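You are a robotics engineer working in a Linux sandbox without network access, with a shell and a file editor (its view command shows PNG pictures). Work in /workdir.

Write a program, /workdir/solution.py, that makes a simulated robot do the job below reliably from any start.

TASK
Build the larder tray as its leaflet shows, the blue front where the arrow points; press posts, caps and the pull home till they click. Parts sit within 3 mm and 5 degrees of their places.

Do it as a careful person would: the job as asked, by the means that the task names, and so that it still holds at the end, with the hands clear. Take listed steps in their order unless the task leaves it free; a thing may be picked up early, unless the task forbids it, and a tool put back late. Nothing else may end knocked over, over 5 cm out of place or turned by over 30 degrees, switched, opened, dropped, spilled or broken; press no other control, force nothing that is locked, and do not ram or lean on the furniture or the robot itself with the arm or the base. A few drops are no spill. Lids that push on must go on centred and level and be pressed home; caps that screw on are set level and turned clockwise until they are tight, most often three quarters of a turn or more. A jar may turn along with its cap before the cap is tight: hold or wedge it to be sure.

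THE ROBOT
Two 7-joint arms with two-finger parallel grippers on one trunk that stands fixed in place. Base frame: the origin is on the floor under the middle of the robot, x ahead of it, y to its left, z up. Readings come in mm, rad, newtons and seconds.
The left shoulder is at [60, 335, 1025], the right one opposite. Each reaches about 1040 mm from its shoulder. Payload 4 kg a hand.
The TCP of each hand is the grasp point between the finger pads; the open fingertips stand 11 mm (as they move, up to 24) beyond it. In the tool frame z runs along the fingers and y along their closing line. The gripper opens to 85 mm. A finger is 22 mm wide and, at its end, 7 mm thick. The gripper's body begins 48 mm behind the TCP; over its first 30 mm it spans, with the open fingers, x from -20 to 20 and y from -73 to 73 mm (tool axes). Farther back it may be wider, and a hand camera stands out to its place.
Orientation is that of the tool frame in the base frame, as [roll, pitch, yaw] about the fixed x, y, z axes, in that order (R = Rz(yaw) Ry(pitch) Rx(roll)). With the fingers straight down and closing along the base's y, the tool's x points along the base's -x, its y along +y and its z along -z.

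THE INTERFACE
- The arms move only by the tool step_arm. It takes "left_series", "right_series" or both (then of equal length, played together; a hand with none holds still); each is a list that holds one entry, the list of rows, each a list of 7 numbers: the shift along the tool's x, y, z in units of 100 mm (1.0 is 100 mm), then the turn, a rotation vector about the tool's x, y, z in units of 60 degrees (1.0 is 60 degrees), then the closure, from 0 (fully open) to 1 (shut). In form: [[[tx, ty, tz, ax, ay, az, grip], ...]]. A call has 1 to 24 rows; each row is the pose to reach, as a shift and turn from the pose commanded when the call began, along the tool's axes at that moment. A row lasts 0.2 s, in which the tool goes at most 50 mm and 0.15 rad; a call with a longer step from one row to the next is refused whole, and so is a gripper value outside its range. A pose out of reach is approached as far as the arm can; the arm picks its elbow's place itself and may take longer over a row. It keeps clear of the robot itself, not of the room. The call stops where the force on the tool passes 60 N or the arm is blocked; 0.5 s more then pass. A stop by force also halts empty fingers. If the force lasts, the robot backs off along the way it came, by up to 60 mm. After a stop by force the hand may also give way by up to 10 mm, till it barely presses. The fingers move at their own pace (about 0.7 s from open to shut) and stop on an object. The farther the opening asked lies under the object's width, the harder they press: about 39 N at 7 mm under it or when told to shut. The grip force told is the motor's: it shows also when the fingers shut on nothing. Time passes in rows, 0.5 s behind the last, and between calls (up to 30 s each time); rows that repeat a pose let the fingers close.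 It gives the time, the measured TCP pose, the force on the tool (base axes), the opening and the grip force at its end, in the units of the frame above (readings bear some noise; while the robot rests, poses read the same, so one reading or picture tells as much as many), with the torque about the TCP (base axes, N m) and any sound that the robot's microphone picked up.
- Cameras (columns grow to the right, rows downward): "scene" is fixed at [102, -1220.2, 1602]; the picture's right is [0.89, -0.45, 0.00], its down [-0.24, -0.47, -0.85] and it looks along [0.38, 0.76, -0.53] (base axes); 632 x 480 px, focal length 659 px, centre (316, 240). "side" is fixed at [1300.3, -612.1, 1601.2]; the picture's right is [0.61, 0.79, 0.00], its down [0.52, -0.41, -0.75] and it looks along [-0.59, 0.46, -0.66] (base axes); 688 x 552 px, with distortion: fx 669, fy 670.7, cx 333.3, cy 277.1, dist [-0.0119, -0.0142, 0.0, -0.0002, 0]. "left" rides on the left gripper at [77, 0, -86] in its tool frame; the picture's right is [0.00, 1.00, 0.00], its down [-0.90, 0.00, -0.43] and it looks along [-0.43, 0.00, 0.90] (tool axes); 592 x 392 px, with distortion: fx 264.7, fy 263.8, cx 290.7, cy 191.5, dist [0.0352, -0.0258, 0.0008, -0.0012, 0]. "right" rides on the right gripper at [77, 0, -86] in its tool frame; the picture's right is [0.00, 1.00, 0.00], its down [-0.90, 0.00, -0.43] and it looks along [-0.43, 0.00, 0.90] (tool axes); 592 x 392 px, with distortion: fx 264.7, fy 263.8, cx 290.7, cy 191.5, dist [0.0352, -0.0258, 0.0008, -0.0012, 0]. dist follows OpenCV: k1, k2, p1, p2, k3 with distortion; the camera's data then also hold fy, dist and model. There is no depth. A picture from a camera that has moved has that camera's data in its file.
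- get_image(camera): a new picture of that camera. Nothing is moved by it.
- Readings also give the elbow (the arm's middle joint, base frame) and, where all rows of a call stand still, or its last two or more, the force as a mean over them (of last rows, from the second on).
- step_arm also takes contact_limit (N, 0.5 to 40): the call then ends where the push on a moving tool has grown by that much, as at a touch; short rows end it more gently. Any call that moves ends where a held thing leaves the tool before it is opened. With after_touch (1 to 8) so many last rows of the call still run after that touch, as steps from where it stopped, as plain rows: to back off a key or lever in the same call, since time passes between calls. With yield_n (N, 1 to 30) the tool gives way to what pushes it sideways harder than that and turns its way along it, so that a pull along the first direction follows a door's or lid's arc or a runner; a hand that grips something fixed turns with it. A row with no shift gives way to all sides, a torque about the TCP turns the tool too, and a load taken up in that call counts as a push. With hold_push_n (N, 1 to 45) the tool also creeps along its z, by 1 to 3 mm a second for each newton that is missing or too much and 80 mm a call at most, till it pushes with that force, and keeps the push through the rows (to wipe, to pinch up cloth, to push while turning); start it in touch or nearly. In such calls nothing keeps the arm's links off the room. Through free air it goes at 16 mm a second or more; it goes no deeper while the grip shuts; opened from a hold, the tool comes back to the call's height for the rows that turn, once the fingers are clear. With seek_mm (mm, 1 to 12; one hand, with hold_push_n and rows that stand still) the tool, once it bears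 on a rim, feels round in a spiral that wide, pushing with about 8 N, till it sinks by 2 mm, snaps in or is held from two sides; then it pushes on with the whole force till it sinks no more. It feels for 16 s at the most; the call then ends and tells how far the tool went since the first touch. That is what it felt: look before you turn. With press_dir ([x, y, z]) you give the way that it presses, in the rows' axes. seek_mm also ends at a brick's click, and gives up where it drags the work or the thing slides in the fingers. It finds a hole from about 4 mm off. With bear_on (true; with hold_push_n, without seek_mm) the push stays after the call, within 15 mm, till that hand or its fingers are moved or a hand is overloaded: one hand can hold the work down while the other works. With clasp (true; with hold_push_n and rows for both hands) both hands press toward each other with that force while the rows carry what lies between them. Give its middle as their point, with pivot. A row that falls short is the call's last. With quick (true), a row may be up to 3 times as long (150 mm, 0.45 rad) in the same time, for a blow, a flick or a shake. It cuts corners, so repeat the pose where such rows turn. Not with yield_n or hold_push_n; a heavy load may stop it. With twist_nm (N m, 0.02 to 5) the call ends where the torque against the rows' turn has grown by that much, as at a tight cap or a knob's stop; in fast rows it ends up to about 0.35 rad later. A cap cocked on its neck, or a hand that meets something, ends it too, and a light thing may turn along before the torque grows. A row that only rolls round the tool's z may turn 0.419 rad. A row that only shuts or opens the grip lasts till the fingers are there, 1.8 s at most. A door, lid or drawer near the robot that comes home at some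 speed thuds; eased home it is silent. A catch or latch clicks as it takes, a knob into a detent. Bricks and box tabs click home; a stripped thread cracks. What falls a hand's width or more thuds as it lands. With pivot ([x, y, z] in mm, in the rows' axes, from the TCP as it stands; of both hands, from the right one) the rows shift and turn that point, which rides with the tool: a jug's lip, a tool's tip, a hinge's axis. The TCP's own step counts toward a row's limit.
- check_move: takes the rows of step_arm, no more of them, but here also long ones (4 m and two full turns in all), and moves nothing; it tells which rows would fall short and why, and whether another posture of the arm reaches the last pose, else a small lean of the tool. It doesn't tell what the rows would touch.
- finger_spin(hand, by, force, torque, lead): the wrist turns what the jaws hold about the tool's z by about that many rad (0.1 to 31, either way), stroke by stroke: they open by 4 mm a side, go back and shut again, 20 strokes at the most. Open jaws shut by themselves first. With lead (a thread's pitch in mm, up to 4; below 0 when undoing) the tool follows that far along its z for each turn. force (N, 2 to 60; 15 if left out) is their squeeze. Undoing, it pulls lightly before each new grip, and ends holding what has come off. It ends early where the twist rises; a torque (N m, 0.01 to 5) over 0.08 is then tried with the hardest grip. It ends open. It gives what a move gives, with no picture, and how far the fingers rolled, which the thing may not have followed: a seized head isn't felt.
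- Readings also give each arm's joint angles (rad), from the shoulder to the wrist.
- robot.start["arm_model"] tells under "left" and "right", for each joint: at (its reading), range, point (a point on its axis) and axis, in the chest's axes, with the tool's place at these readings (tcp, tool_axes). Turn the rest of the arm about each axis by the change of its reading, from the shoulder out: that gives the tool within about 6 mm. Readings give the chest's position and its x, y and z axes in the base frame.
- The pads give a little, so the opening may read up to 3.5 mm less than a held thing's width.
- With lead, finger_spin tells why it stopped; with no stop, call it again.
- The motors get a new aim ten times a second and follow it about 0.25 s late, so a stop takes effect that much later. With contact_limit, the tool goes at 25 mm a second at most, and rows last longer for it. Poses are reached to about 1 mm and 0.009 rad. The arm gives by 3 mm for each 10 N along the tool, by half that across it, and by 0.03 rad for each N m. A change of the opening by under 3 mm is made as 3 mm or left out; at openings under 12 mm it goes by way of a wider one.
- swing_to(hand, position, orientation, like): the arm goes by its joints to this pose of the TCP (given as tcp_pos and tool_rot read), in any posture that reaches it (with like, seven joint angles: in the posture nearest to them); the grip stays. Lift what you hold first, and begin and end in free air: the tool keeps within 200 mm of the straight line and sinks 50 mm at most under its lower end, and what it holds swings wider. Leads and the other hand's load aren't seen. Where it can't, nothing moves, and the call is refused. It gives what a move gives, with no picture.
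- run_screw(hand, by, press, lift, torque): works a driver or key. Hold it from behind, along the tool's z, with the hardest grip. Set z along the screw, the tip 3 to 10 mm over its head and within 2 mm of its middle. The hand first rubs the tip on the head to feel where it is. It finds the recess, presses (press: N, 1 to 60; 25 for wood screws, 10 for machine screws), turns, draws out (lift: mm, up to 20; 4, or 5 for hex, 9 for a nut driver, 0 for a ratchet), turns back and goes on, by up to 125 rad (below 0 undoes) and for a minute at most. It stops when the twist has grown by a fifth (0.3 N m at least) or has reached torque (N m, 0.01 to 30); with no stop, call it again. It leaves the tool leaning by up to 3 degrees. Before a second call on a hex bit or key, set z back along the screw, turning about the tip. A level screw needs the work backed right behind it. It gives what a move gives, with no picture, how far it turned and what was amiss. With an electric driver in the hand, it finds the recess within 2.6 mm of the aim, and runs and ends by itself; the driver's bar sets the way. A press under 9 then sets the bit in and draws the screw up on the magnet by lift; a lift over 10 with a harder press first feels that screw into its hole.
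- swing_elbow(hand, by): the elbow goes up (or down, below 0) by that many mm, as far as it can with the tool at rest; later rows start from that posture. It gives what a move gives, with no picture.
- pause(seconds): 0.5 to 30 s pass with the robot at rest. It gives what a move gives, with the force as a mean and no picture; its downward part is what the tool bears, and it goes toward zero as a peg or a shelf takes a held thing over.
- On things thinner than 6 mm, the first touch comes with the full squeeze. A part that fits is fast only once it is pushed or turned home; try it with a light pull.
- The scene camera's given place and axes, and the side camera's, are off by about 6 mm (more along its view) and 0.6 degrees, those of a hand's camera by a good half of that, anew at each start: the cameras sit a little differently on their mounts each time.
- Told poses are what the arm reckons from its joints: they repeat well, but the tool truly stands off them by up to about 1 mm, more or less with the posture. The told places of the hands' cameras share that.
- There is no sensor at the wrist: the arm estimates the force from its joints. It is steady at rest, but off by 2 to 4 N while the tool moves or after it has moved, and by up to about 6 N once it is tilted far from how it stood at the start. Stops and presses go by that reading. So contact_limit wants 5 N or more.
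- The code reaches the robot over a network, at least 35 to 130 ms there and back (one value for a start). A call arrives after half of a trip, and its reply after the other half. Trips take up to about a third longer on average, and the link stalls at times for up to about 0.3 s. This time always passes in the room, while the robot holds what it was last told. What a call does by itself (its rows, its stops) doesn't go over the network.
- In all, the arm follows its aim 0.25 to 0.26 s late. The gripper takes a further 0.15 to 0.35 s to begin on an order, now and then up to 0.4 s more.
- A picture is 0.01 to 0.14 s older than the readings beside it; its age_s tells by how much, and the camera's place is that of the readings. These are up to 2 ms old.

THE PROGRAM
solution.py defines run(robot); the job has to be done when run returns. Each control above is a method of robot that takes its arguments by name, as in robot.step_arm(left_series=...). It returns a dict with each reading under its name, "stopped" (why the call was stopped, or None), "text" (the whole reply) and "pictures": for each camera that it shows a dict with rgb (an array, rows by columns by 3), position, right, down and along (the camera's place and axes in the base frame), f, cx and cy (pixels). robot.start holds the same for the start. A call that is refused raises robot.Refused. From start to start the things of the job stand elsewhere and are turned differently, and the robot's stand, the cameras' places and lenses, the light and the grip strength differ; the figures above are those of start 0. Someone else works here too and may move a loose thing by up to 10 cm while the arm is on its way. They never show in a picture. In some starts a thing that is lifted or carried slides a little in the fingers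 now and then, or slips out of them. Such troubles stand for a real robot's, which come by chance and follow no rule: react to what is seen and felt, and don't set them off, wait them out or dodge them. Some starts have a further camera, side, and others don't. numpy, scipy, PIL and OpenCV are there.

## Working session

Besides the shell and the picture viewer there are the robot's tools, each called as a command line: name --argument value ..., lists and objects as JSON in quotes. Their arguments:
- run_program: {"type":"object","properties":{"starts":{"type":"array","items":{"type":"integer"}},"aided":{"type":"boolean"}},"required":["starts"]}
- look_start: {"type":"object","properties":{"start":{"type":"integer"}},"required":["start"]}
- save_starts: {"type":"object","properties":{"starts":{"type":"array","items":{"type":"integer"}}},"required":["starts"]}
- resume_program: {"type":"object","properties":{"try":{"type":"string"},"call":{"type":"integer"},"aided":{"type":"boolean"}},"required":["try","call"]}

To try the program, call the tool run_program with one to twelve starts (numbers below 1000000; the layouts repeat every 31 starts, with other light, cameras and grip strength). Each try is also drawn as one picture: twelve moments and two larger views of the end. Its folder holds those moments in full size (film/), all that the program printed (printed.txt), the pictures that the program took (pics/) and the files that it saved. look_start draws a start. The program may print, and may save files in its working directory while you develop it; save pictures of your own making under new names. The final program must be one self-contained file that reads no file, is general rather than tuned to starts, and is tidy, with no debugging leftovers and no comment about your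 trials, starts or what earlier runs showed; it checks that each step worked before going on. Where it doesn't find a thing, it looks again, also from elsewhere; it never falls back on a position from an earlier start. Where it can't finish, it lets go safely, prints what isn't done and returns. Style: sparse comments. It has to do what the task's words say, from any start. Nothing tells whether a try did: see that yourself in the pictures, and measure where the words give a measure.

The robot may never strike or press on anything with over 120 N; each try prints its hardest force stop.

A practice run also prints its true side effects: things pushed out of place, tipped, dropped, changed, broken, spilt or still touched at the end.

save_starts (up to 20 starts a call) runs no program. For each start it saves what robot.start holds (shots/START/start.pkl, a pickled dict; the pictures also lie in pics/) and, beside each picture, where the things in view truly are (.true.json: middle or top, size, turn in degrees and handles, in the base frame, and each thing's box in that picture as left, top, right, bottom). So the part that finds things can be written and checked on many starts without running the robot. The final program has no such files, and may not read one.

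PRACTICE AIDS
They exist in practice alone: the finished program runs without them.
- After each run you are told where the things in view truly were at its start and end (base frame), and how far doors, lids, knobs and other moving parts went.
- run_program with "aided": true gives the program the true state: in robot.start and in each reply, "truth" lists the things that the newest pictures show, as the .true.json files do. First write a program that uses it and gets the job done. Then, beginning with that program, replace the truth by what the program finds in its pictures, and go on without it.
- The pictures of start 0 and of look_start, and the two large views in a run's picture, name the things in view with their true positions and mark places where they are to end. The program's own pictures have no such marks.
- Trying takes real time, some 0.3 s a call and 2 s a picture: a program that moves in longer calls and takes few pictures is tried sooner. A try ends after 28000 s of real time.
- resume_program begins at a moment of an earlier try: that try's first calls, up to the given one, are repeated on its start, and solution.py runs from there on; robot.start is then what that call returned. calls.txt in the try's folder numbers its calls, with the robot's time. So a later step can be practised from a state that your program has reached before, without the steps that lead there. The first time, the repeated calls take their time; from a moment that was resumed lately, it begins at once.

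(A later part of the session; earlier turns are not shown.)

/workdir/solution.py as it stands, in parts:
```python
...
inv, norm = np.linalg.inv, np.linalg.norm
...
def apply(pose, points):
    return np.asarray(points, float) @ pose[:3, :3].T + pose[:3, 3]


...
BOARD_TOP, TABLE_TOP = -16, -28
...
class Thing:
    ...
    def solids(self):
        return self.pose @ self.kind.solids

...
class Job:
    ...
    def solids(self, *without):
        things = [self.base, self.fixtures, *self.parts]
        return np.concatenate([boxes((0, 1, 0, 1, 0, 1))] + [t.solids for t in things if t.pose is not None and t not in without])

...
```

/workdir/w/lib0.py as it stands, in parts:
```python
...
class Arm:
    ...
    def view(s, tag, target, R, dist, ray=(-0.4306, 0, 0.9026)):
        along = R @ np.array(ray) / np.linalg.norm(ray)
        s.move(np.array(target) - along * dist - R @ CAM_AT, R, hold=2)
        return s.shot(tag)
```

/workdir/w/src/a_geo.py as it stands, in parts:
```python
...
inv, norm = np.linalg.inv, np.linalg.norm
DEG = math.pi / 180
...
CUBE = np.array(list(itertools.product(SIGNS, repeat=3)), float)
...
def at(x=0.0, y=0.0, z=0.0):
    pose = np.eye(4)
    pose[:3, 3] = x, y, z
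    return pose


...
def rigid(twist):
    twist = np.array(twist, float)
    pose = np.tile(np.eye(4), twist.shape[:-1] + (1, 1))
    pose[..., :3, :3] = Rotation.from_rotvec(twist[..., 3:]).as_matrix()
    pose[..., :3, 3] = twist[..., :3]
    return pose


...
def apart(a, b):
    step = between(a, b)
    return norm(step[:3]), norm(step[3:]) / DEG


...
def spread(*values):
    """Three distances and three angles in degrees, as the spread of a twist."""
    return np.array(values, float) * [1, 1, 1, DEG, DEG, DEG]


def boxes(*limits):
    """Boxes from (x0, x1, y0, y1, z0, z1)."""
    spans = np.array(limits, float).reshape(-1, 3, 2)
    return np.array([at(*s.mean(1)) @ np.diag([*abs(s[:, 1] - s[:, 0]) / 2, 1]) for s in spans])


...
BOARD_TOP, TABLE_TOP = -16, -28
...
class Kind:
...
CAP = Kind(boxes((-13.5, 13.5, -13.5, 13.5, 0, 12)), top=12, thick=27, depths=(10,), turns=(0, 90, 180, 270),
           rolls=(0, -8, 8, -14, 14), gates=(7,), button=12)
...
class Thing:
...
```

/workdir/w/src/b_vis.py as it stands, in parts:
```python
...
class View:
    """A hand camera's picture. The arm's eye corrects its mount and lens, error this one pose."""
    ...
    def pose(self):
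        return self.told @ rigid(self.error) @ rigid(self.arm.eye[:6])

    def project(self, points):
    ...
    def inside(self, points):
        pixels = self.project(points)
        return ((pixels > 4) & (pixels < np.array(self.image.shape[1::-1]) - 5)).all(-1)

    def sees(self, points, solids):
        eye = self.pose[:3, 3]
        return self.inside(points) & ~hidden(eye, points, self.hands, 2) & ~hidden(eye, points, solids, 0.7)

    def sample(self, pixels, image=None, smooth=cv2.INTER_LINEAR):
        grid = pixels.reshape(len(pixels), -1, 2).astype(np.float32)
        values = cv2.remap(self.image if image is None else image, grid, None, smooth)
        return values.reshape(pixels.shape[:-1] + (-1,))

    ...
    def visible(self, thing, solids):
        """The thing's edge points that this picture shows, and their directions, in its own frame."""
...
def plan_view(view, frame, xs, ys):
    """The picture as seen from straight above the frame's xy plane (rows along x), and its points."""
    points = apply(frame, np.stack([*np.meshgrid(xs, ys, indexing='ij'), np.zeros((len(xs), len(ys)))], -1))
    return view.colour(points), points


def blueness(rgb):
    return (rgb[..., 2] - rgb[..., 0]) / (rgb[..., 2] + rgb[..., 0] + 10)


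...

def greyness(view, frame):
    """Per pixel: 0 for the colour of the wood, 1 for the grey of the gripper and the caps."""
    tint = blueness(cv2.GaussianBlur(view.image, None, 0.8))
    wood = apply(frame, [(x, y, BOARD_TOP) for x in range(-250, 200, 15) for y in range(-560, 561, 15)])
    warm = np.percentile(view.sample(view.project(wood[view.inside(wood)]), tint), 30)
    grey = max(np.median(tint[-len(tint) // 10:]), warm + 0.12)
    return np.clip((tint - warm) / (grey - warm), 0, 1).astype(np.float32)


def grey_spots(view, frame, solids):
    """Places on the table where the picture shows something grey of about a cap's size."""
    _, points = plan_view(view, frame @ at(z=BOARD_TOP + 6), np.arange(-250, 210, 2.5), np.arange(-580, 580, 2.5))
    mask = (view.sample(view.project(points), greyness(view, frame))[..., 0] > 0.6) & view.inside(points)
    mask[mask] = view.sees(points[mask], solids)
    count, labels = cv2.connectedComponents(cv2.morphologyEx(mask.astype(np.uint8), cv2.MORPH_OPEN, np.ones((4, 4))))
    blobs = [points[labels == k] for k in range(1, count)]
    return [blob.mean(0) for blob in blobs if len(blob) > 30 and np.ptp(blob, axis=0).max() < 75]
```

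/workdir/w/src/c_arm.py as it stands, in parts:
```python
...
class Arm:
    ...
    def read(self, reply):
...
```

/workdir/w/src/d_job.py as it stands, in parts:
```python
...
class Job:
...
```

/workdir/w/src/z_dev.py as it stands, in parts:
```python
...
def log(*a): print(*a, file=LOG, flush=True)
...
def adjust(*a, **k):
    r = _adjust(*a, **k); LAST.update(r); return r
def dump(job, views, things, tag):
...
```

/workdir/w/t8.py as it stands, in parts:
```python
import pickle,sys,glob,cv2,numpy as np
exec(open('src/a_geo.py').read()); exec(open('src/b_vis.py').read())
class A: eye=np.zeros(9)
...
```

View /workdir/w/a.png

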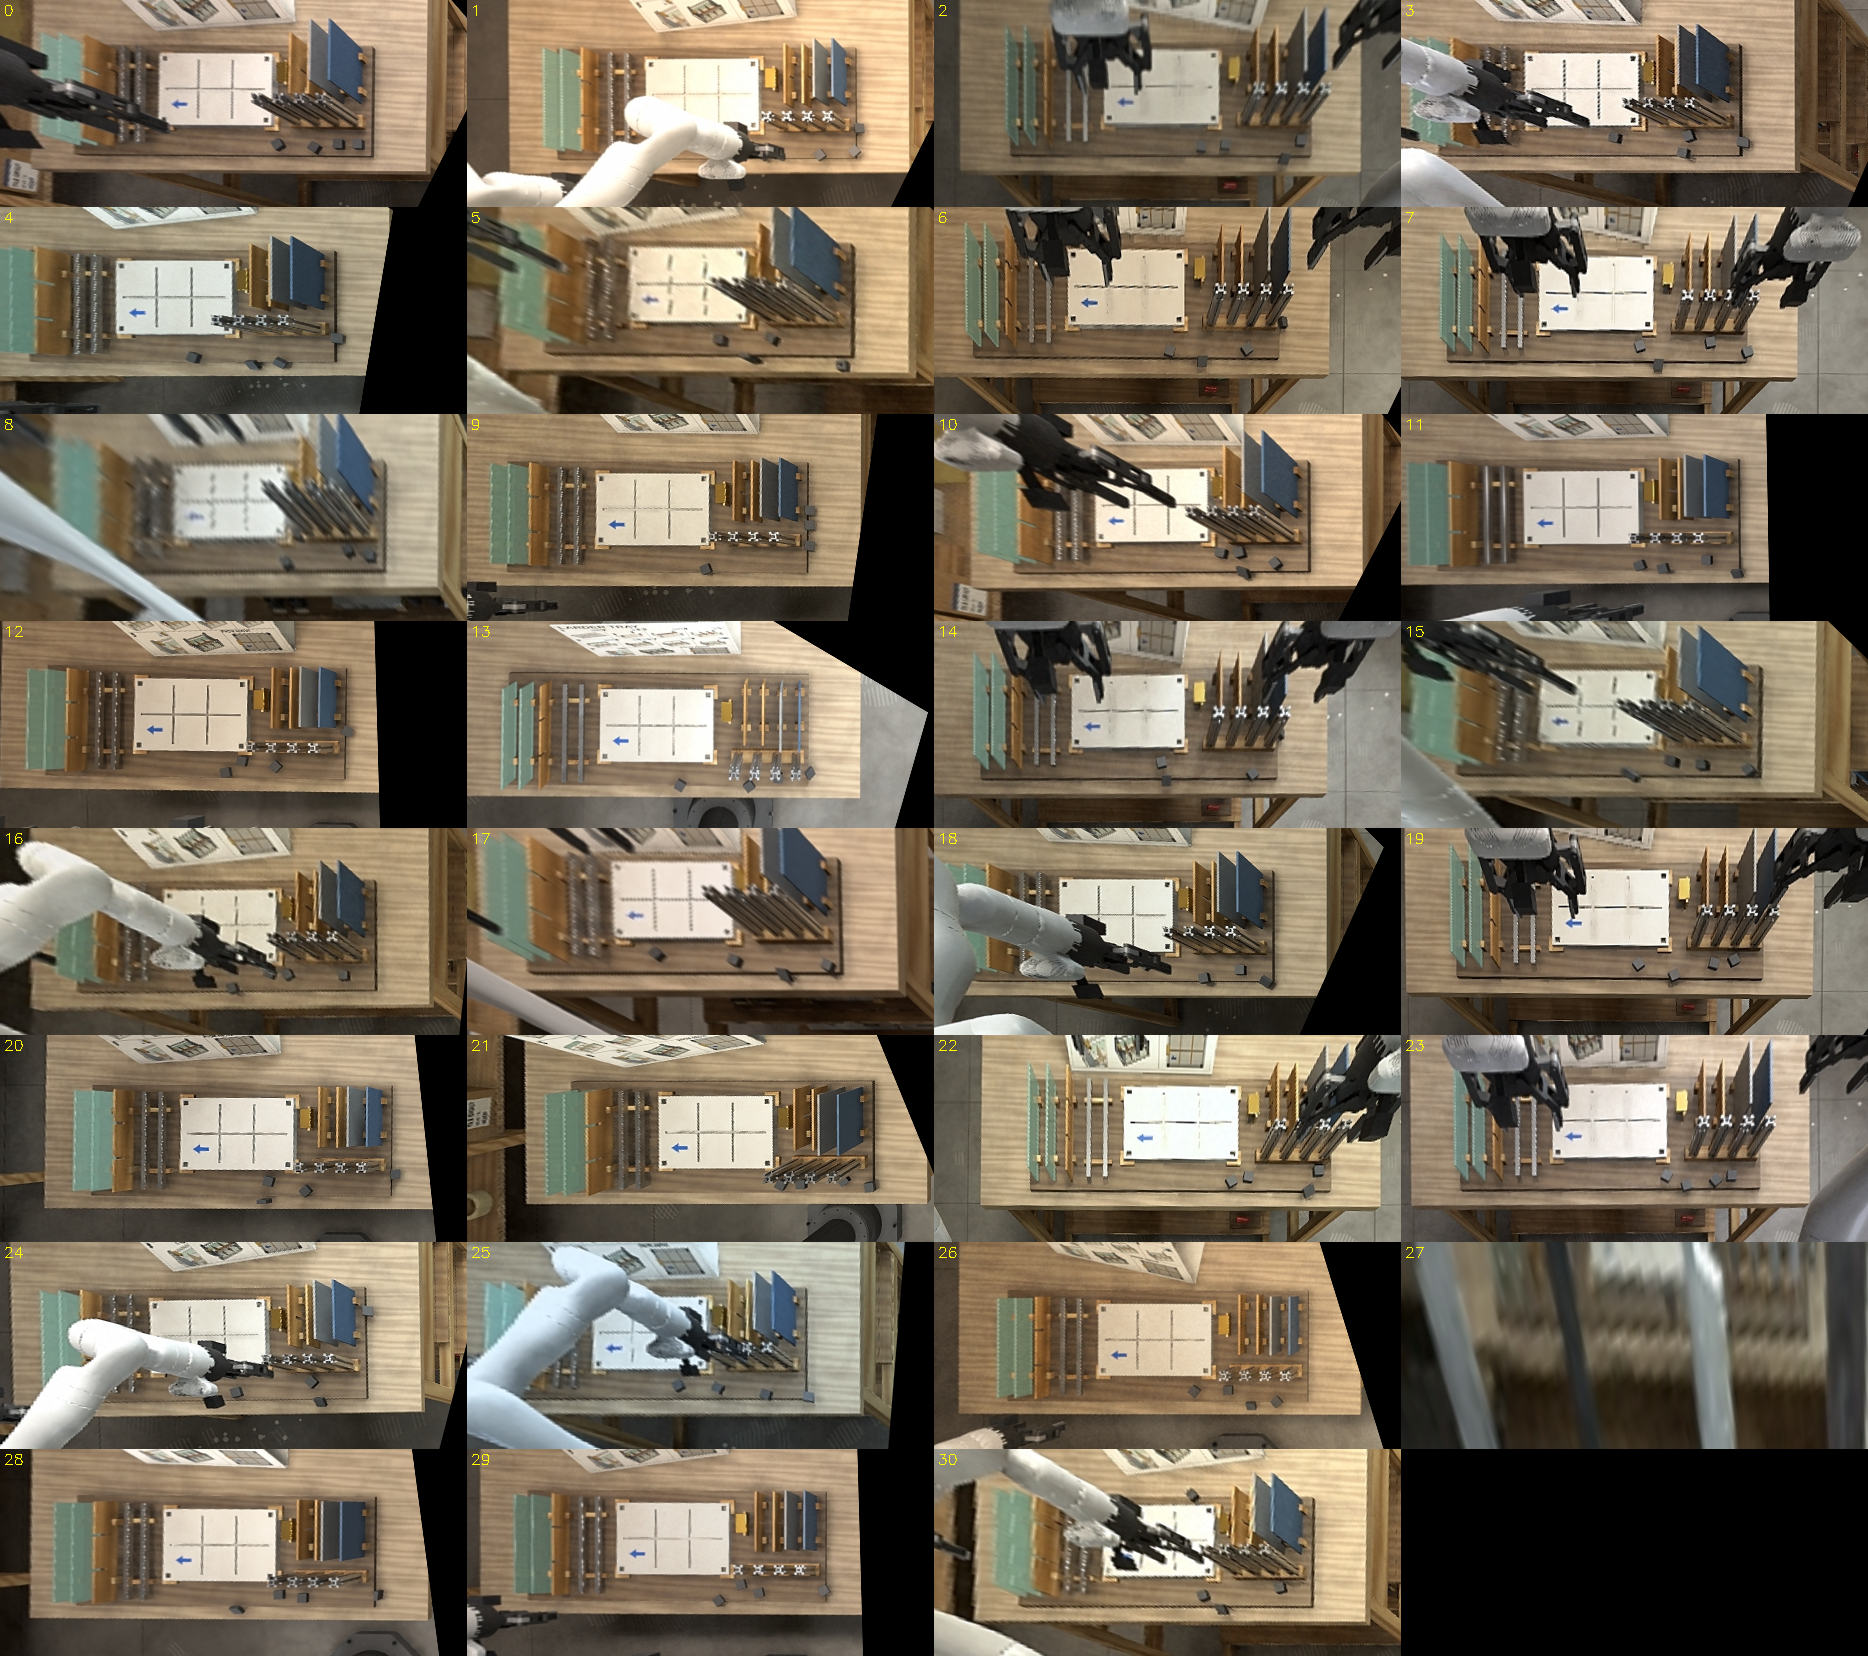

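```bash
cd /workdir/w; cat > ld.py <<'E'
import pickle,sys,glob,os,time
for f in sorted(glob.glob('/workdir/w/src/[a-y]_*.py')): exec(compile(open(f).read(),f,'exec'))
np.set_printoptions(precision=2, suppress=True, linewidth=200)
class FakeRobot:
    def __init__(s,n=0): s.start=pickle.load(open(f'/workdir/shots/{n}/start.pkl','rb'))
def mkjob(S,n=0):
    job=Job(FakeRobot(n))
    for t, v in zip([job.base, job.fixtures, *job.parts], S['things']): t.pose, t.done = v[0], v[2]
    for a, v in zip(job.arms, S['arms']):
        a.eye, a.aim, a.closure, k, a.hold = v; a.load = None if k is None else job.parts[k]
    return job
def load(path):
    P=pickle.load(open(path,'rb')); job=mkjob(P['state']); arm=job.arms[P['arm']=='right']; arm.pose=P['tool']
    return job, View(arm,P['pic'],P['hands']), P
E
cat > t9.py <<'E'
exec(open('ld.py').read())
job,v,P=load('../runs/019_start5/p0038.pkl')
xs=np.arange(-260,-160,1.)
im,_=plan_view(v,job.base.pose@at(z=TABLE_TOP),xs,np.arange(-380,-250,2.))
print(np.c_[xs,im.mean((1,2))][25:45].T)
ys=np.arange(-640,-560,2.)
im,_=plan_view(v,job.base.pose@at(z=TABLE_TOP),np.arange(-150,-50,2.),ys)
print(np.c_[ys,im.mean((0,2))].T.round())
g=greyness(v,job.base.pose)
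cv2.imwrite('a.png',np.hstack([v.image[...,::-1],np.dstack([g*255]*3)]).astype(np.uint8))
E
python3 t9.py
```

```text
[[-235.   -234.   -233.   -232.   -231.   -230.   -229.   -228.   -227.   -226.   -225.   -224.   -223.   -222.   -221.   -220.   -219.   -218.   -217.   -216.  ]
 [  90.88   90.1    89.49   88.92   88.37   88.43   88.17   87.61   86.94   94.27  108.23  129.63  139.79  144.8   146.15  146.88  147.46  147.76  147.5   147.31]]
[[-640. -638. -636. -634. -632. -630. -628. -626. -624. -622. -620. -618. -616. -614. -612. -610. -608. -606. -604. -602. -600. -598. -596. -594. -592. -590. -588. -586. -584. -582. -580. -578.
  -576. -574. -572. -570. -568. -566. -564. -562.]
 [ 105.  105.  105.  105.  104.  104.  103.  103.  103.  104.  104.  104.  104.   91.   91.  102.  104.  105.  105.  106.  104.  126.  172.  176.  176.  177.  177.  177.  177.  177.  177.  177.
   176.  175.  174.  174.  173.  173.  172.  172.]]
```

View /workdir/w/a.png

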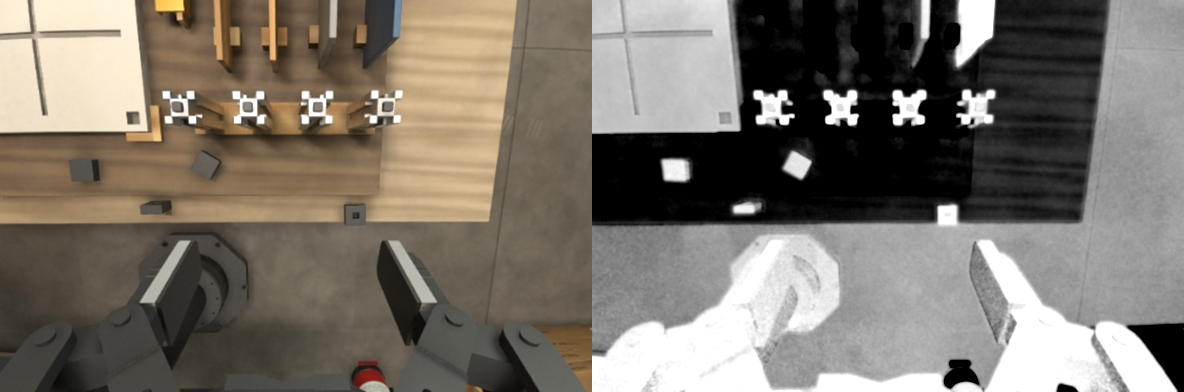

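```bash
cd /workdir/w; python3 - <<'E'
s=open('src/b_vis.py').read()
i=s.index('\n\n\ndef greyness')
s=s[:i].rstrip('\n')+'''


def greyness(view, frame):
    """Per pixel: 0 for the colour of the wood, 1 for the grey of the gripper and the caps."""
    tint = blueness(cv2.GaussianBlur(view.image, None, 0.8))
    wood = apply(frame, [(x, y, TABLE_TOP) for x in range(-215, 200, 10) for y in range(-590, 591, 10)])
    warm = np.percentile(view.sample(view.project(wood[view.inside(wood)]), tint), 25)
    grey = max(np.median(tint[-len(tint) // 10:]), warm + 0.12)
    return np.clip((tint - warm) / (grey - warm), 0, 1).astype(np.float32)


def grey_spots(view, frame, solids):
    """Places on the table where the picture shows something grey of about a cap's size."""
    _, points = plan_view(view, frame @ at(z=TABLE_TOP), np.arange(-222, 210, 2.0), np.arange(-594, 595, 2.0))
    rays = view.pose[:3, 3] - points
    points = points + rays / rays[..., Z:] * (BOARD_TOP - TABLE_TOP + 4)
    mask = (view.sample(view.project(points), greyness(view, frame))[..., 0] > 0.55) & view.inside(points)
    mask[mask] = view.sees(points[mask], solids)
    count, labels = cv2.connectedComponents(cv2.morphologyEx(mask.astype(np.uint8), cv2.MORPH_OPEN, np.ones((5, 5))))
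    blobs = [points[labels == k] for k in range(1, count)]
    return [blob.mean(0) for blob in blobs if len(blob) > 50 and np.ptp(blob, axis=0).max() < 90]
'''
open('src/b_vis.py','w').write(s)
E
cat >> t9.py <<'E'
print([apply(inv(job.base.pose), s).round() for s in grey_spots(v,job.base.pose,job.solids())])
E
python3 t9.py | tail -1; cat src/[a-y]_*.py src/z_dev.py ex8.py > ../solution.py
```

```text
[array([-208., -413.,  -12.]), array([-201., -154.,  -12.]), array([-151.,  -74.,  -12.]), array([-146., -224.,  -12.])]
```

run_program --starts '[5,20,9,30,4]' --aided true

```text
start 5: the program ran to its end; ended at 83 s after 75 calls; force stops 0; side effects: none; picture: runs/020_start5/film.png
truly, at the start (base frame, mm): side pane middle [695.0, 340.0, 785.0], turned 0.0 degrees; gallery rail middle [695.0, 185.0, 770.0], turned 0.0 degrees; side pane middle [695.0, 290.0, 785.0], turned 0.0 degrees; gallery rail middle [695.0, 137.0, 770.0], turned 0.0 degrees; front panel middle [763.0, -498.0, 803.0], turned -90.0 degrees; back panel middle [763.0, -446.0, 803.0], turned -90.0 degrees; long divider middle [695.0, 238.0, 781.0], turned 0.0 degrees; cross divider middle [763.0, -394.0, 781.0], turned -90.0 degrees; cross divider middle [763.0, -342.0, 781.0], turned -90.0 degrees; corner post middle [625.0, -321.0, 811.0], turned -90.0 degrees; post cap middle [564.0, -159.0, 758.0], turned -92.0 degrees; corner post middle [625.0, -377.0, 811.0], turned -90.0 degrees; post cap middle [502.0, -497.0, 746.0], turned 2.0 degrees; corner post middle [625.0, -433.0, 811.0], turned -90.0 degrees; post cap middle [570.0, -307.0, 758.0], turned -121.0 degrees; corner post middle [625.0, -489.0, 811.0], turned -90.0 degrees
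truly, at the end (base frame, mm): side pane middle [695.0, 340.0, 785.0], turned 0.0 degrees; gallery rail middle [695.0, 185.0, 770.0], turned 0.0 degrees; side pane middle [695.0, 290.0, 785.0], turned 0.0 degrees; gallery rail middle [695.0, 137.0, 770.0], turned 0.0 degrees; front panel middle [763.0, -498.0, 803.0], turned -90.0 degrees; back panel middle [763.0, -446.0, 803.0], turned -90.0 degrees; long divider middle [695.0, 238.0, 781.0], turned 0.0 degrees; cross divider middle [763.0, -394.0, 781.0], turned -90.0 degrees; cross divider middle [763.0, -342.0, 781.0], turned -90.0 degrees; corner post middle [625.0, -321.0, 811.0], turned -90.0 degrees; post cap middle [564.0, -159.0, 758.0], turned -92.0 degrees; corner post middle [625.0, -377.0, 811.0], turned -90.0 degrees; post cap middle [502.0, -497.0, 746.0], turned 2.0 degrees; corner post middle [625.0, -433.0, 811.0], turned -90.0 degrees; post cap middle [570.0, -307.0, 758.0], turned -121.0 degrees; corner post middle [625.0, -489.0, 811.0], turned -90.0 degrees
38 [[-208.0, -414.0], [-201.0, -154.0], [-151.0, -74.0], [-145.0, -224.0]]
[3, 3, 3, 3] 75

start 20: the program ran to its end; ended at 89 s after 76 calls; force stops 0; side effects: none; picture: runs/020_start20/film.png
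truly, at the start (base frame, mm): side pane middle [695.0, 340.0, 785.0], turned 0.0 degrees; gallery rail middle [695.0, 185.0, 770.0], turned 0.0 degrees; side pane middle [695.0, 290.0, 785.0], turned 0.0 degrees; gallery rail middle [695.0, 137.0, 770.0], turned 0.0 degrees; front panel middle [763.0, -498.0, 803.0], turned -90.0 degrees; back panel middle [763.0, -446.0, 803.0], turned -90.0 degrees; long divider middle [695.0, 238.0, 781.0], turned 0.0 degrees; cross divider middle [763.0, -394.0, 781.0], turned -90.0 degrees; cross divider middle [763.0, -342.0, 781.0], turned -90.0 degrees; corner post middle [625.0, -321.0, 811.0], turned -90.0 degrees; post cap middle [547.0, -277.0, 758.0], turned -136.0 degrees; corner post middle [625.0, -377.0, 811.0], turned -90.0 degrees; post cap middle [575.0, -168.0, 758.0], turned 75.0 degrees; corner post middle [625.0, -433.0, 811.0], turned -90.0 degrees; post cap middle [516.0, -152.0, 753.0], turned -90.0 degrees; corner post middle [625.0, -489.0, 811.0], turned -90.0 degrees
truly, at the end (base frame, mm): side pane middle [695.0, 340.0, 785.0], turned 0.0 degrees; gallery rail middle [695.0, 185.0, 770.0], turned 0.0 degrees; side pane middle [695.0, 290.0, 785.0], turned 0.0 degrees; gallery rail middle [695.0, 137.0, 770.0], turned 0.0 degrees; front panel middle [763.0, -498.0, 803.0], turned -90.0 degrees; back panel middle [763.0, -446.0, 803.0], turned -90.0 degrees; long divider middle [695.0, 238.0, 781.0], turned 0.0 degrees; cross divider middle [763.0, -394.0, 781.0], turned -90.0 degrees; cross divider middle [763.0, -342.0, 781.0], turned -90.0 degrees; corner post middle [625.0, -321.0, 811.0], turned -90.0 degrees; post cap middle [547.0, -277.0, 758.0], turned -136.0 degrees; corner post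 middle [625.0, -377.0, 811.0], turned -90.0 degrees; post cap middle [575.0, -168.0, 758.0], turned 75.0 degrees; corner post middle [625.0, -433.0, 811.0], turned -90.0 degrees; post cap middle [516.0, -152.0, 753.0], turned -90.0 degrees; corner post middle [625.0, -489.0, 811.0], turned -90.0 degrees
38 [[-200.0, -72.0], [-170.0, -196.0], [-141.0, -86.0], [-120.0, -458.0]]
[3, 3, 3, 3] 76

start 9: the program ran to its end; ended at 103 s after 82 calls; force stops 0; side effects: none; picture: runs/020_start9/film.png
truly, at the start (base frame, mm): side pane middle [695.0, 490.0, 785.0], turned 0.0 degrees; gallery rail middle [695.0, 335.0, 770.0], turned 0.0 degrees; side pane middle [695.0, 440.0, 785.0], turned 0.0 degrees; gallery rail middle [695.0, 287.0, 770.0], turned 0.0 degrees; front panel middle [763.0, -348.0, 803.0], turned -90.0 degrees; back panel middle [763.0, -296.0, 803.0], turned -90.0 degrees; long divider middle [695.0, 388.0, 781.0], turned 0.0 degrees; cross divider middle [763.0, -244.0, 781.0], turned -90.0 degrees; cross divider middle [763.0, -192.0, 781.0], turned -90.0 degrees; corner post middle [625.0, -171.0, 811.0], turned -90.0 degrees; post cap middle [715.0, -384.0, 753.0], turned -177.0 degrees; corner post middle [625.0, -227.0, 811.0], turned -90.0 degrees; post cap middle [540.0, -81.0, 758.0], turned -158.0 degrees; corner post middle [625.0, -283.0, 811.0], turned -90.0 degrees; post cap middle [610.0, -385.0, 753.0], turned -94.0 degrees; corner post middle [625.0, -339.0, 811.0], turned -90.0 degrees
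truly, at the end (base frame, mm): side pane middle [695.0, 490.0, 785.0], turned 0.0 degrees; gallery rail middle [695.0, 335.0, 770.0], turned 0.0 degrees; side pane middle [695.0, 440.0, 785.0], turned 0.0 degrees; gallery rail middle [695.0, 287.0, 770.0], turned 0.0 degrees; front panel middle [763.0, -348.0, 803.0], turned -90.0 degrees; back panel middle [763.0, -296.0, 803.0], turned -90.0 degrees; long divider middle [695.0, 388.0, 781.0], turned 0.0 degrees; cross divider middle [763.0, -244.0, 781.0], turned -90.0 degrees; cross divider middle [763.0, -192.0, 781.0], turned -90.0 degrees; corner post middle [625.0, -171.0, 811.0], turned -90.0 degrees; post cap middle [715.0, -384.0, 753.0], turned -177.0 degrees; corner post middle [625.0, -227.0, 811.0], turned -90.0 degrees; post cap middle [540.0, -81.0, 758.0], turned -158.0 degrees; corner post middle [625.0, -283.0, 811.0], turned -90.0 degrees; post cap middle [610.0, -385.0, 753.0], turned -94.0 degrees; corner post middle [625.0, -339.0, 811.0], turned -90.0 degrees
38 [[-177.0, -148.0], [-109.0, -453.0], [-44.0, -451.0]]
41 []
44 [[-0.0, -454.0]]
[3, 3, 3, 3] 82

start 30: the program ran to its end; ended at 106 s after 86 calls; force stops 0; side effects: none; picture: runs/020_start30/film.png
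truly, at the start (base frame, mm): side pane middle [695.0, 390.0, 785.0], turned 0.0 degrees; gallery rail middle [695.0, 235.0, 770.0], turned 0.0 degrees; side pane middle [695.0, 340.0, 785.0], turned 0.0 degrees; gallery rail middle [695.0, 187.0, 770.0], turned 0.0 degrees; front panel middle [763.0, -448.0, 803.0], turned -90.0 degrees; back panel middle [763.0, -396.0, 803.0], turned -90.0 degrees; long divider middle [695.0, 288.0, 781.0], turned 0.0 degrees; cross divider middle [763.0, -344.0, 781.0], turned -90.0 degrees; cross divider middle [763.0, -292.0, 781.0], turned -90.0 degrees; corner post middle [625.0, -271.0, 811.0], turned -90.0 degrees; post cap middle [858.0, -120.0, 758.0], turned -52.0 degrees; corner post middle [625.0, -327.0, 811.0], turned -90.0 degrees; post cap middle [556.0, -157.0, 758.0], turned 110.0 degrees; corner post middle [625.0, -383.0, 811.0], turned -90.0 degrees; post cap middle [580.0, -389.0, 758.0], turned -166.0 degrees; corner post middle [625.0, -439.0, 811.0], turned -90.0 degrees
truly, at the end (base frame, mm): side pane middle [695.0, 390.0, 785.0], turned 0.0 degrees; gallery rail middle [695.0, 235.0, 770.0], turned 0.0 degrees; side pane middle [695.0, 340.0, 785.0], turned 0.0 degrees; gallery rail middle [695.0, 187.0, 770.0], turned 0.0 degrees; front panel middle [763.0, -448.0, 803.0], turned -90.0 degrees; back panel middle [763.0, -396.0, 803.0], turned -90.0 degrees; long divider middle [695.0, 288.0, 781.0], turned 0.0 degrees; cross divider middle [763.0, -344.0, 781.0], turned -90.0 degrees; cross divider middle [763.0, -292.0, 781.0], turned -90.0 degrees; corner post middle [625.0, -271.0, 811.0], turned -90.0 degrees; post cap middle [858.0, -120.0, 758.0], turned -52.0 degrees; corner post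 middle [625.0, -327.0, 811.0], turned -90.0 degrees; post cap middle [556.0, -157.0, 758.0], turned 110.0 degrees; corner post middle [625.0, -383.0, 811.0], turned -90.0 degrees; post cap middle [580.0, -389.0, 758.0], turned -166.0 degrees; corner post middle [625.0, -439.0, 811.0], turned -90.0 degrees
38 [[-195.0, -178.0], [-159.0, -126.0], [-135.0, -361.0]]
41 []
44 []
47 [[144.0, -93.0]]
[3, 3, 3, 3] 86

start 4: the program ran to its end; ended at 100 s after 75 calls; force stops 0; side effects: none; picture: runs/020_start4/film.png
truly, at the start (base frame, mm): side pane middle [695.0, 490.0, 785.0], turned 0.0 degrees; gallery rail middle [695.0, 335.0, 770.0], turned 0.0 degrees; side pane middle [695.0, 440.0, 785.0], turned 0.0 degrees; gallery rail middle [695.0, 287.0, 770.0], turned 0.0 degrees; front panel middle [763.0, -348.0, 803.0], turned -90.0 degrees; back panel middle [763.0, -296.0, 803.0], turned -90.0 degrees; long divider middle [695.0, 388.0, 781.0], turned 0.0 degrees; cross divider middle [763.0, -244.0, 781.0], turned -90.0 degrees; cross divider middle [763.0, -192.0, 781.0], turned -90.0 degrees; corner post middle [625.0, -171.0, 811.0], turned -90.0 degrees; post cap middle [521.0, -139.0, 753.0], turned 90.0 degrees; corner post middle [625.0, -227.0, 811.0], turned -90.0 degrees; post cap middle [542.0, 27.0, 758.0], turned -22.0 degrees; corner post middle [625.0, -283.0, 811.0], turned -90.0 degrees; post cap middle [526.0, -222.0, 756.0], turned -130.0 degrees; corner post middle [625.0, -339.0, 811.0], turned -90.0 degrees
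truly, at the end (base frame, mm): side pane middle [695.0, 490.0, 785.0], turned 0.0 degrees; gallery rail middle [695.0, 335.0, 770.0], turned 0.0 degrees; side pane middle [695.0, 440.0, 785.0], turned 0.0 degrees; gallery rail middle [695.0, 287.0, 770.0], turned 0.0 degrees; front panel middle [763.0, -348.0, 803.0], turned -90.0 degrees; back panel middle [763.0, -296.0, 803.0], turned -90.0 degrees; long divider middle [695.0, 388.0, 781.0], turned 0.0 degrees; cross divider middle [763.0, -244.0, 781.0], turned -90.0 degrees; cross divider middle [763.0, -192.0, 781.0], turned -90.0 degrees; corner post middle [625.0, -171.0, 811.0], turned -90.0 degrees; post cap middle [521.0, -139.0, 753.0], turned 90.0 degrees; corner post middle [625.0, -227.0, 811.0], turned -90.0 degrees; post cap middle [542.0, 27.0, 758.0], turned -22.0 degrees; corner post middle [625.0, -283.0, 811.0], turned -90.0 degrees; post cap middle [526.0, -222.0, 756.0], turned -130.0 degrees; corner post middle [625.0, -339.0, 811.0], turned -90.0 degrees
38 [[-191.0, -293.0], [-194.0, -209.0], [-174.0, -40.0], [-117.0, -452.0]]
[3, 3, 3, 3] 75
```

```bash
cd /workdir/w; cat > capfit.py <<'E'
def guess_cap(views, spot, frame):
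    """Pose of a cap-shaped box near the spot, grey within and with its edges on those of the pictures."""
    rng, half = np.random.default_rng(0), (CAP.high - CAP.low) / 2
    pairs = np.array([(a, b) for a, b in itertools.combinations(CUBE, 2) if abs(a - b).sum() == 2])
    faces = pairs.mean(1)
    points = (faces[:, None] + np.linspace(-0.8, 0.8, 5)[:, None] * (pairs[:, :1] - faces[:, None])) * half
    greys = [greyness(view, frame) for view in views]
    poses = at(*spot) @ rigid(np.c_[rng.normal(size=(20000, 3)) * 5, Rotation.random(20000, random_state=0).as_rotvec()])
    for size in np.geomspace(1, 0.06, 14):
        score = 0
        for view, grey in zip(views, greys):
            world = np.einsum('nij,epj->nepi', poses[:, :3, :3], points) + poses[:, None, None, :3, 3]
            pixels = view.project(world)
            middle = view.project(poses[:, None, None, :3, 3])
            eye = np.einsum('nji,nj->ni', poses[:, :3, :3], view.pose[:3, 3] - poses[:, :3, 3])
            shown = (eye[:, None] * faces > half).any(2)
            tangent = (pixels[:, :, -1] - pixels[:, :, 0])[:, :, None]
            length = norm(tangent, axis=-1) + 1e-6
            blur = 0.6 + 2 * size
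            soft = cv2.GaussianBlur(np.log(view.image.mean(2) + 15), None, blur)
            slopes = np.dstack([cv2.Sobel(soft, cv2.CV_32F, dx, 1 - dx, scale=0.125 * (blur + 0.5)) for dx in (1, 0)])
            slope = view.sample(pixels, slopes)
            slope = abs(slope[..., 0] * tangent[..., 1] - slope[..., 1] * tangent[..., 0]) / length
            edge = ((slope / (slope + 0.04) - 0.3) * length * shown[..., None]).sum((1, 2)) / 1500
            within = view.sample(middle + 0.88 * (pixels - middle), grey)
            score = score + edge + 1.0 * np.minimum(within, 0.7).mean((1, 2, 3))
        best = poses[np.argsort(-score)[:max(10, int(300 * size))]]
        poses = best[rng.integers(len(best), size=3000)] @ rigid(rng.normal(size=(3000, 6)) * spread(2.5, 2.5, 2.5, 12, 12, 12) * size)
        poses[:len(best)] = best
    return poses[0] @ at(z=-half[Z]), score.max() / len(views)
E
cat > t10.py <<'E'
exec(open('ld.py').read()); exec(open('capfit.py').read())
rows=[]; OUT={}
for st in map(int,sys.argv[1:]):
    D=pickle.load(open(f'../runs/020_start{st}/caps.pkl','rb')); job=mkjob(D['state']); B=job.base.pose
    ims=[]
    for k,(spot,vs) in enumerate(D['caps']):
        views=[View(job.arms[a=='right'],l,h) for a,l,h in vs]; t=time.time()
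        cap=job.parts[13]; cap.pose,sc=guess_cap(views,spot,B); g=cap.pose; t=time.time()-t
        q=adjust(views,[([cap],cap.pose,spread(2,2,2,4,4,4))],job.solids,(2.5,2,1.5))[cap]
        c=cap.centre; T=min(D['truth'],key=lambda t:norm(c-t['centre']))
        low=apply(inv(B)@cap.pose,CAP.corners)[:,2].min()
        print(st,k,f'sc {sc:.2f} q {q:.2f} adj {np.array(apart(g,cap.pose))} tilt {math.acos(abs(cap.pose[2,2]))/DEG:.0f} low {low:.1f}',(T['centre']-c,T.get('tilt')) if norm(c-T['centre'])<20 else '',f'{t:.1f}s')
        OUT[st,k]=cap.pose
        for v in (views+views)[:3]:
            u=v.project(c); im=cv2.warpAffine(v.image,np.array([[2,0,75-2*u[0]],[0,2,75-2*u[1]]]),(150,150),flags=cv2.INTER_CUBIC).clip(0,255).astype(np.uint8)
            for p in v.project(apply(cap.pose,v.visible(cap,job.solids(cap))[0]))[::2]: cv2.circle(im,tuple(int(round(x)) for x in 75+2*(p-u)),0,(255,0,0),-1)
            ims.append(im)
        cap.pose=None
    rows.append(np.hstack(ims))
pickle.dump(OUT,open('capposes.pkl','wb'))
cv2.imwrite('a.png',np.vstack(rows)[...,::-1])
E
python3 t10.py 5 20 9 30 4
```

```text
5 0 sc 0.97 q 0.72 adj [1.62 4.91] tilt 2 low -27.1 (array([-0.11, -2.05, -0.3 ]), 180) 3.3s
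5 1 sc 0.86 q 0.69 adj [0.51 1.91] tilt 90 low -26.9  3.2s
5 2 sc 0.95 q 0.88 adj [1.86 2.97] tilt 5 low -20.1 (array([1.12, 0.88, 3.5 ]), 0) 3.1s
5 3 sc 0.98 q 0.86 adj [2.07 0.84] tilt 5 low -18.5 (array([1.12, 0.71, 2.31]), 0) 3.3s
20 0 sc 0.89 q 0.72 adj [1.33 1.78] tilt 89 low -28.9 (array([-0.2 ,  0.04, -0.09]), 90) 3.3s
20 1 sc 0.90 q 0.72 adj [1.15 2.68] tilt 1 low -17.1 (array([-0.31, -0.62,  0.6 ]), 0) 3.1s
20 2 sc 1.01 q 0.80 adj [0.41 5.71] tilt 6 low -20.0 (array([-0.48, -0.25,  1.98]), 0) 3.2s
20 3 sc 0.99 q 0.78 adj [1.43 4.31] tilt 28 low -29.4  3.4s
9 0 sc 0.93 q 0.85 adj [1.34 2.36] tilt 1 low -17.1 (array([-0.29,  0.3 ,  1.05]), 0) 3.3s
9 1 sc 1.02 q 0.85 adj [1.75 1.37] tilt 34 low -29.2 (array([-0.17, -0.97,  1.26]), 34) 3.3s
9 2 sc 1.03 q 0.84 adj [1.82 3.35] tilt 33 low -29.2  3.2s
9 3 sc 1.01 q 0.78 adj [1.67 4.54] tilt 34 low -28.6 (array([ 0.51, -0.35,  0.9 ]), 34) 3.2s
30 0 sc 0.99 q 0.76 adj [0.81 5.01] tilt 34 low -29.9  3.2s
30 1 sc 0.97 q 0.90 adj [0.18 1.66] tilt 6 low -20.9 (array([-0.46,  0.51,  3.35]), 0) 3.1s
30 2 sc 0.99 q 0.82 adj [2.18 3.31] tilt 5 low -21.6 (array([-0.65,  1.13,  4.48]), 0) 3.1s
30 3 sc 1.05 q 0.92 adj [0.51 5.95] tilt 3 low -20.4 (array([-0.79,  0.94,  3.68]), 0) 3.5s
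4 0 sc 0.99 q 0.86 adj [2.63 1.79] tilt 39 low -30.6 (array([-1.09,  0.08,  2.13]), 38) 3.3s
4 1 sc 0.96 q 0.84 adj [1.96 1.76] tilt 37 low -29.6 (array([-1.71, -0.76,  1.85]), 37) 3.3s
4 2 sc 0.88 q 0.64 adj [1.14 3.56] tilt 7 low -20.0 (array([-0.89, -0.85,  2.4 ]), 0) 3.3s
4 3 sc 1.02 q 0.80 adj [1.23 0.63] tilt 35 low -29.9  3.3s
```

View /workdir/w/a.png

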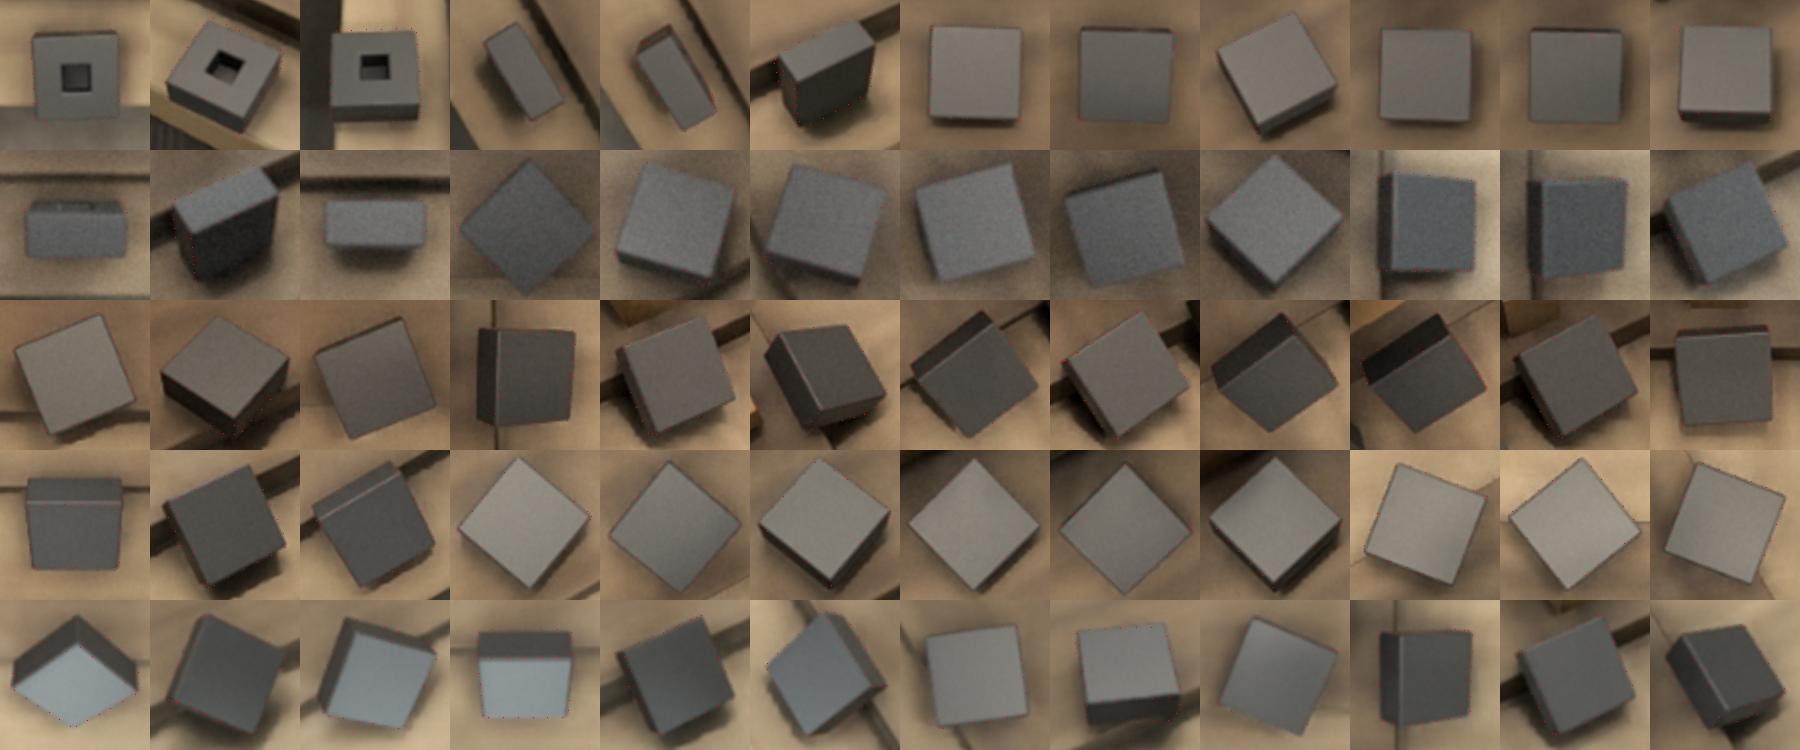

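```bash
cd /workdir/w; cat > t11.py <<'E'
exec(open('ld.py').read())
OUT=pickle.load(open('capposes.pkl','rb'))
for w,h in ((27,12),(26.5,12),(26,12),(26,11),(25.5,12)):
    K=Kind(boxes((-w/2,w/2,-w/2,w/2,6-h/2,6+h/2))); E=[];Q=[];TL=[]
    for st in (5,20,9,30,4):
        D=pickle.load(open(f'../runs/020_start{st}/caps.pkl','rb')); job=mkjob(D['state']); B=job.base.pose
        for k,(spot,vs) in enumerate(D['caps']):
            views=[View(job.arms[a=='right'],l,hh) for a,l,hh in vs]
            cap=Thing('c',K,OUT[st,k])
            for _ in range(2): q=adjust(views,[([cap],cap.pose,spread(2,2,2,4,4,4))],job.solids,(2.5,2,1.5))[cap]
            c=cap.centre; T=min(D['truth'],key=lambda t:norm(c-t['centre'])); Q.append(q)
            if norm(c-T['centre'])<20: E.append(T['centre']-c); TL.append(math.acos(abs(cap.pose[2,2]))/DEG-T['tilt']%180)
    print(w,h,np.mean(E,0),np.std(E,0),np.mean(Q).round(3),np.array(TL).round())
print(T)
E
python3 t11.py
```

```text
27 12 [-0.29 -0.11  2.2 ] [0.69 0.83 1.37] 0.829 [ 0.  7.  4. -0.  2.  6.  1. -0.  0.  6.  3.  2.  1.  0.  9.]
26.5 12 [-0.18 -0.05  1.13] [0.7  0.74 1.63] 0.856 [ 0.  5.  1. -0.  1.  5.  1. -1. -0.  1.  2.  2.  1. -0.  3.]
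26 12 [-0.08 -0.03 -0.09] [0.68 0.69 1.4 ] 0.857 [ 1.  2.  2. -0.  2.  1.  1. -1. -0.  1.  2.  0. -0. -1.  3.]
26 11 [-0.01 -0.01 -0.76] [0.63 0.65 1.48] 0.858 [ 1.  2.  2. -1.  2.  0.  1. -1. -0.  1.  2.  0.  1. -1.  3.]
25.5 12 [ 0.07 -0.08 -1.18] [0.68 0.65 0.97] 0.811 [ 2.  1.  1. -1.  3.  3.  0. -2. -1.  2.  2.  2. -1. -2.  3.]
{'name': 'corner post', 'centre': [625.0, -339.0, 811.0], 'size': [26.0, 26.0, 113.0], 'yaw': -90.0, 'tilt': 0, 'foot_top_z': [755.0, 868.0]}
```

```bash
cd /workdir/w; python3 - <<'E'
import json,glob,collections
C=collections.Counter(); seen={}
for f in glob.glob('../shots/*/pics/*.true.json'):
    d=json.load(open(f)); d=d['things'] if isinstance(d,dict) and 'things' in d else d
    for t in d:
        if 'cap' in t['name']: seen[f.split('/')[2],tuple(t['centre'])]=t
for t in seen.values(): C[tuple(t['size'])]+=1
print(C); print(t)
import numpy as np
print(sorted(collections.Counter(round(t['tilt']/5)*5 for t in seen.values()).items()), len(seen))
E
```

```text
Counter({(27.0, 27.0, 12.0): 93})
{'name': 'post cap', 'centre': [569.0, -200.0, 758.0], 'size': [27.0, 27.0, 12.0], 'yaw': 3.0, 'tilt': 0, 'foot_top_z': [752.0, 764.0], 'box': [97, 186, 122, 204]}
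[(0, 73), (30, 5), (35, 9), (40, 4), (90, 1), (180, 1)] 93
```

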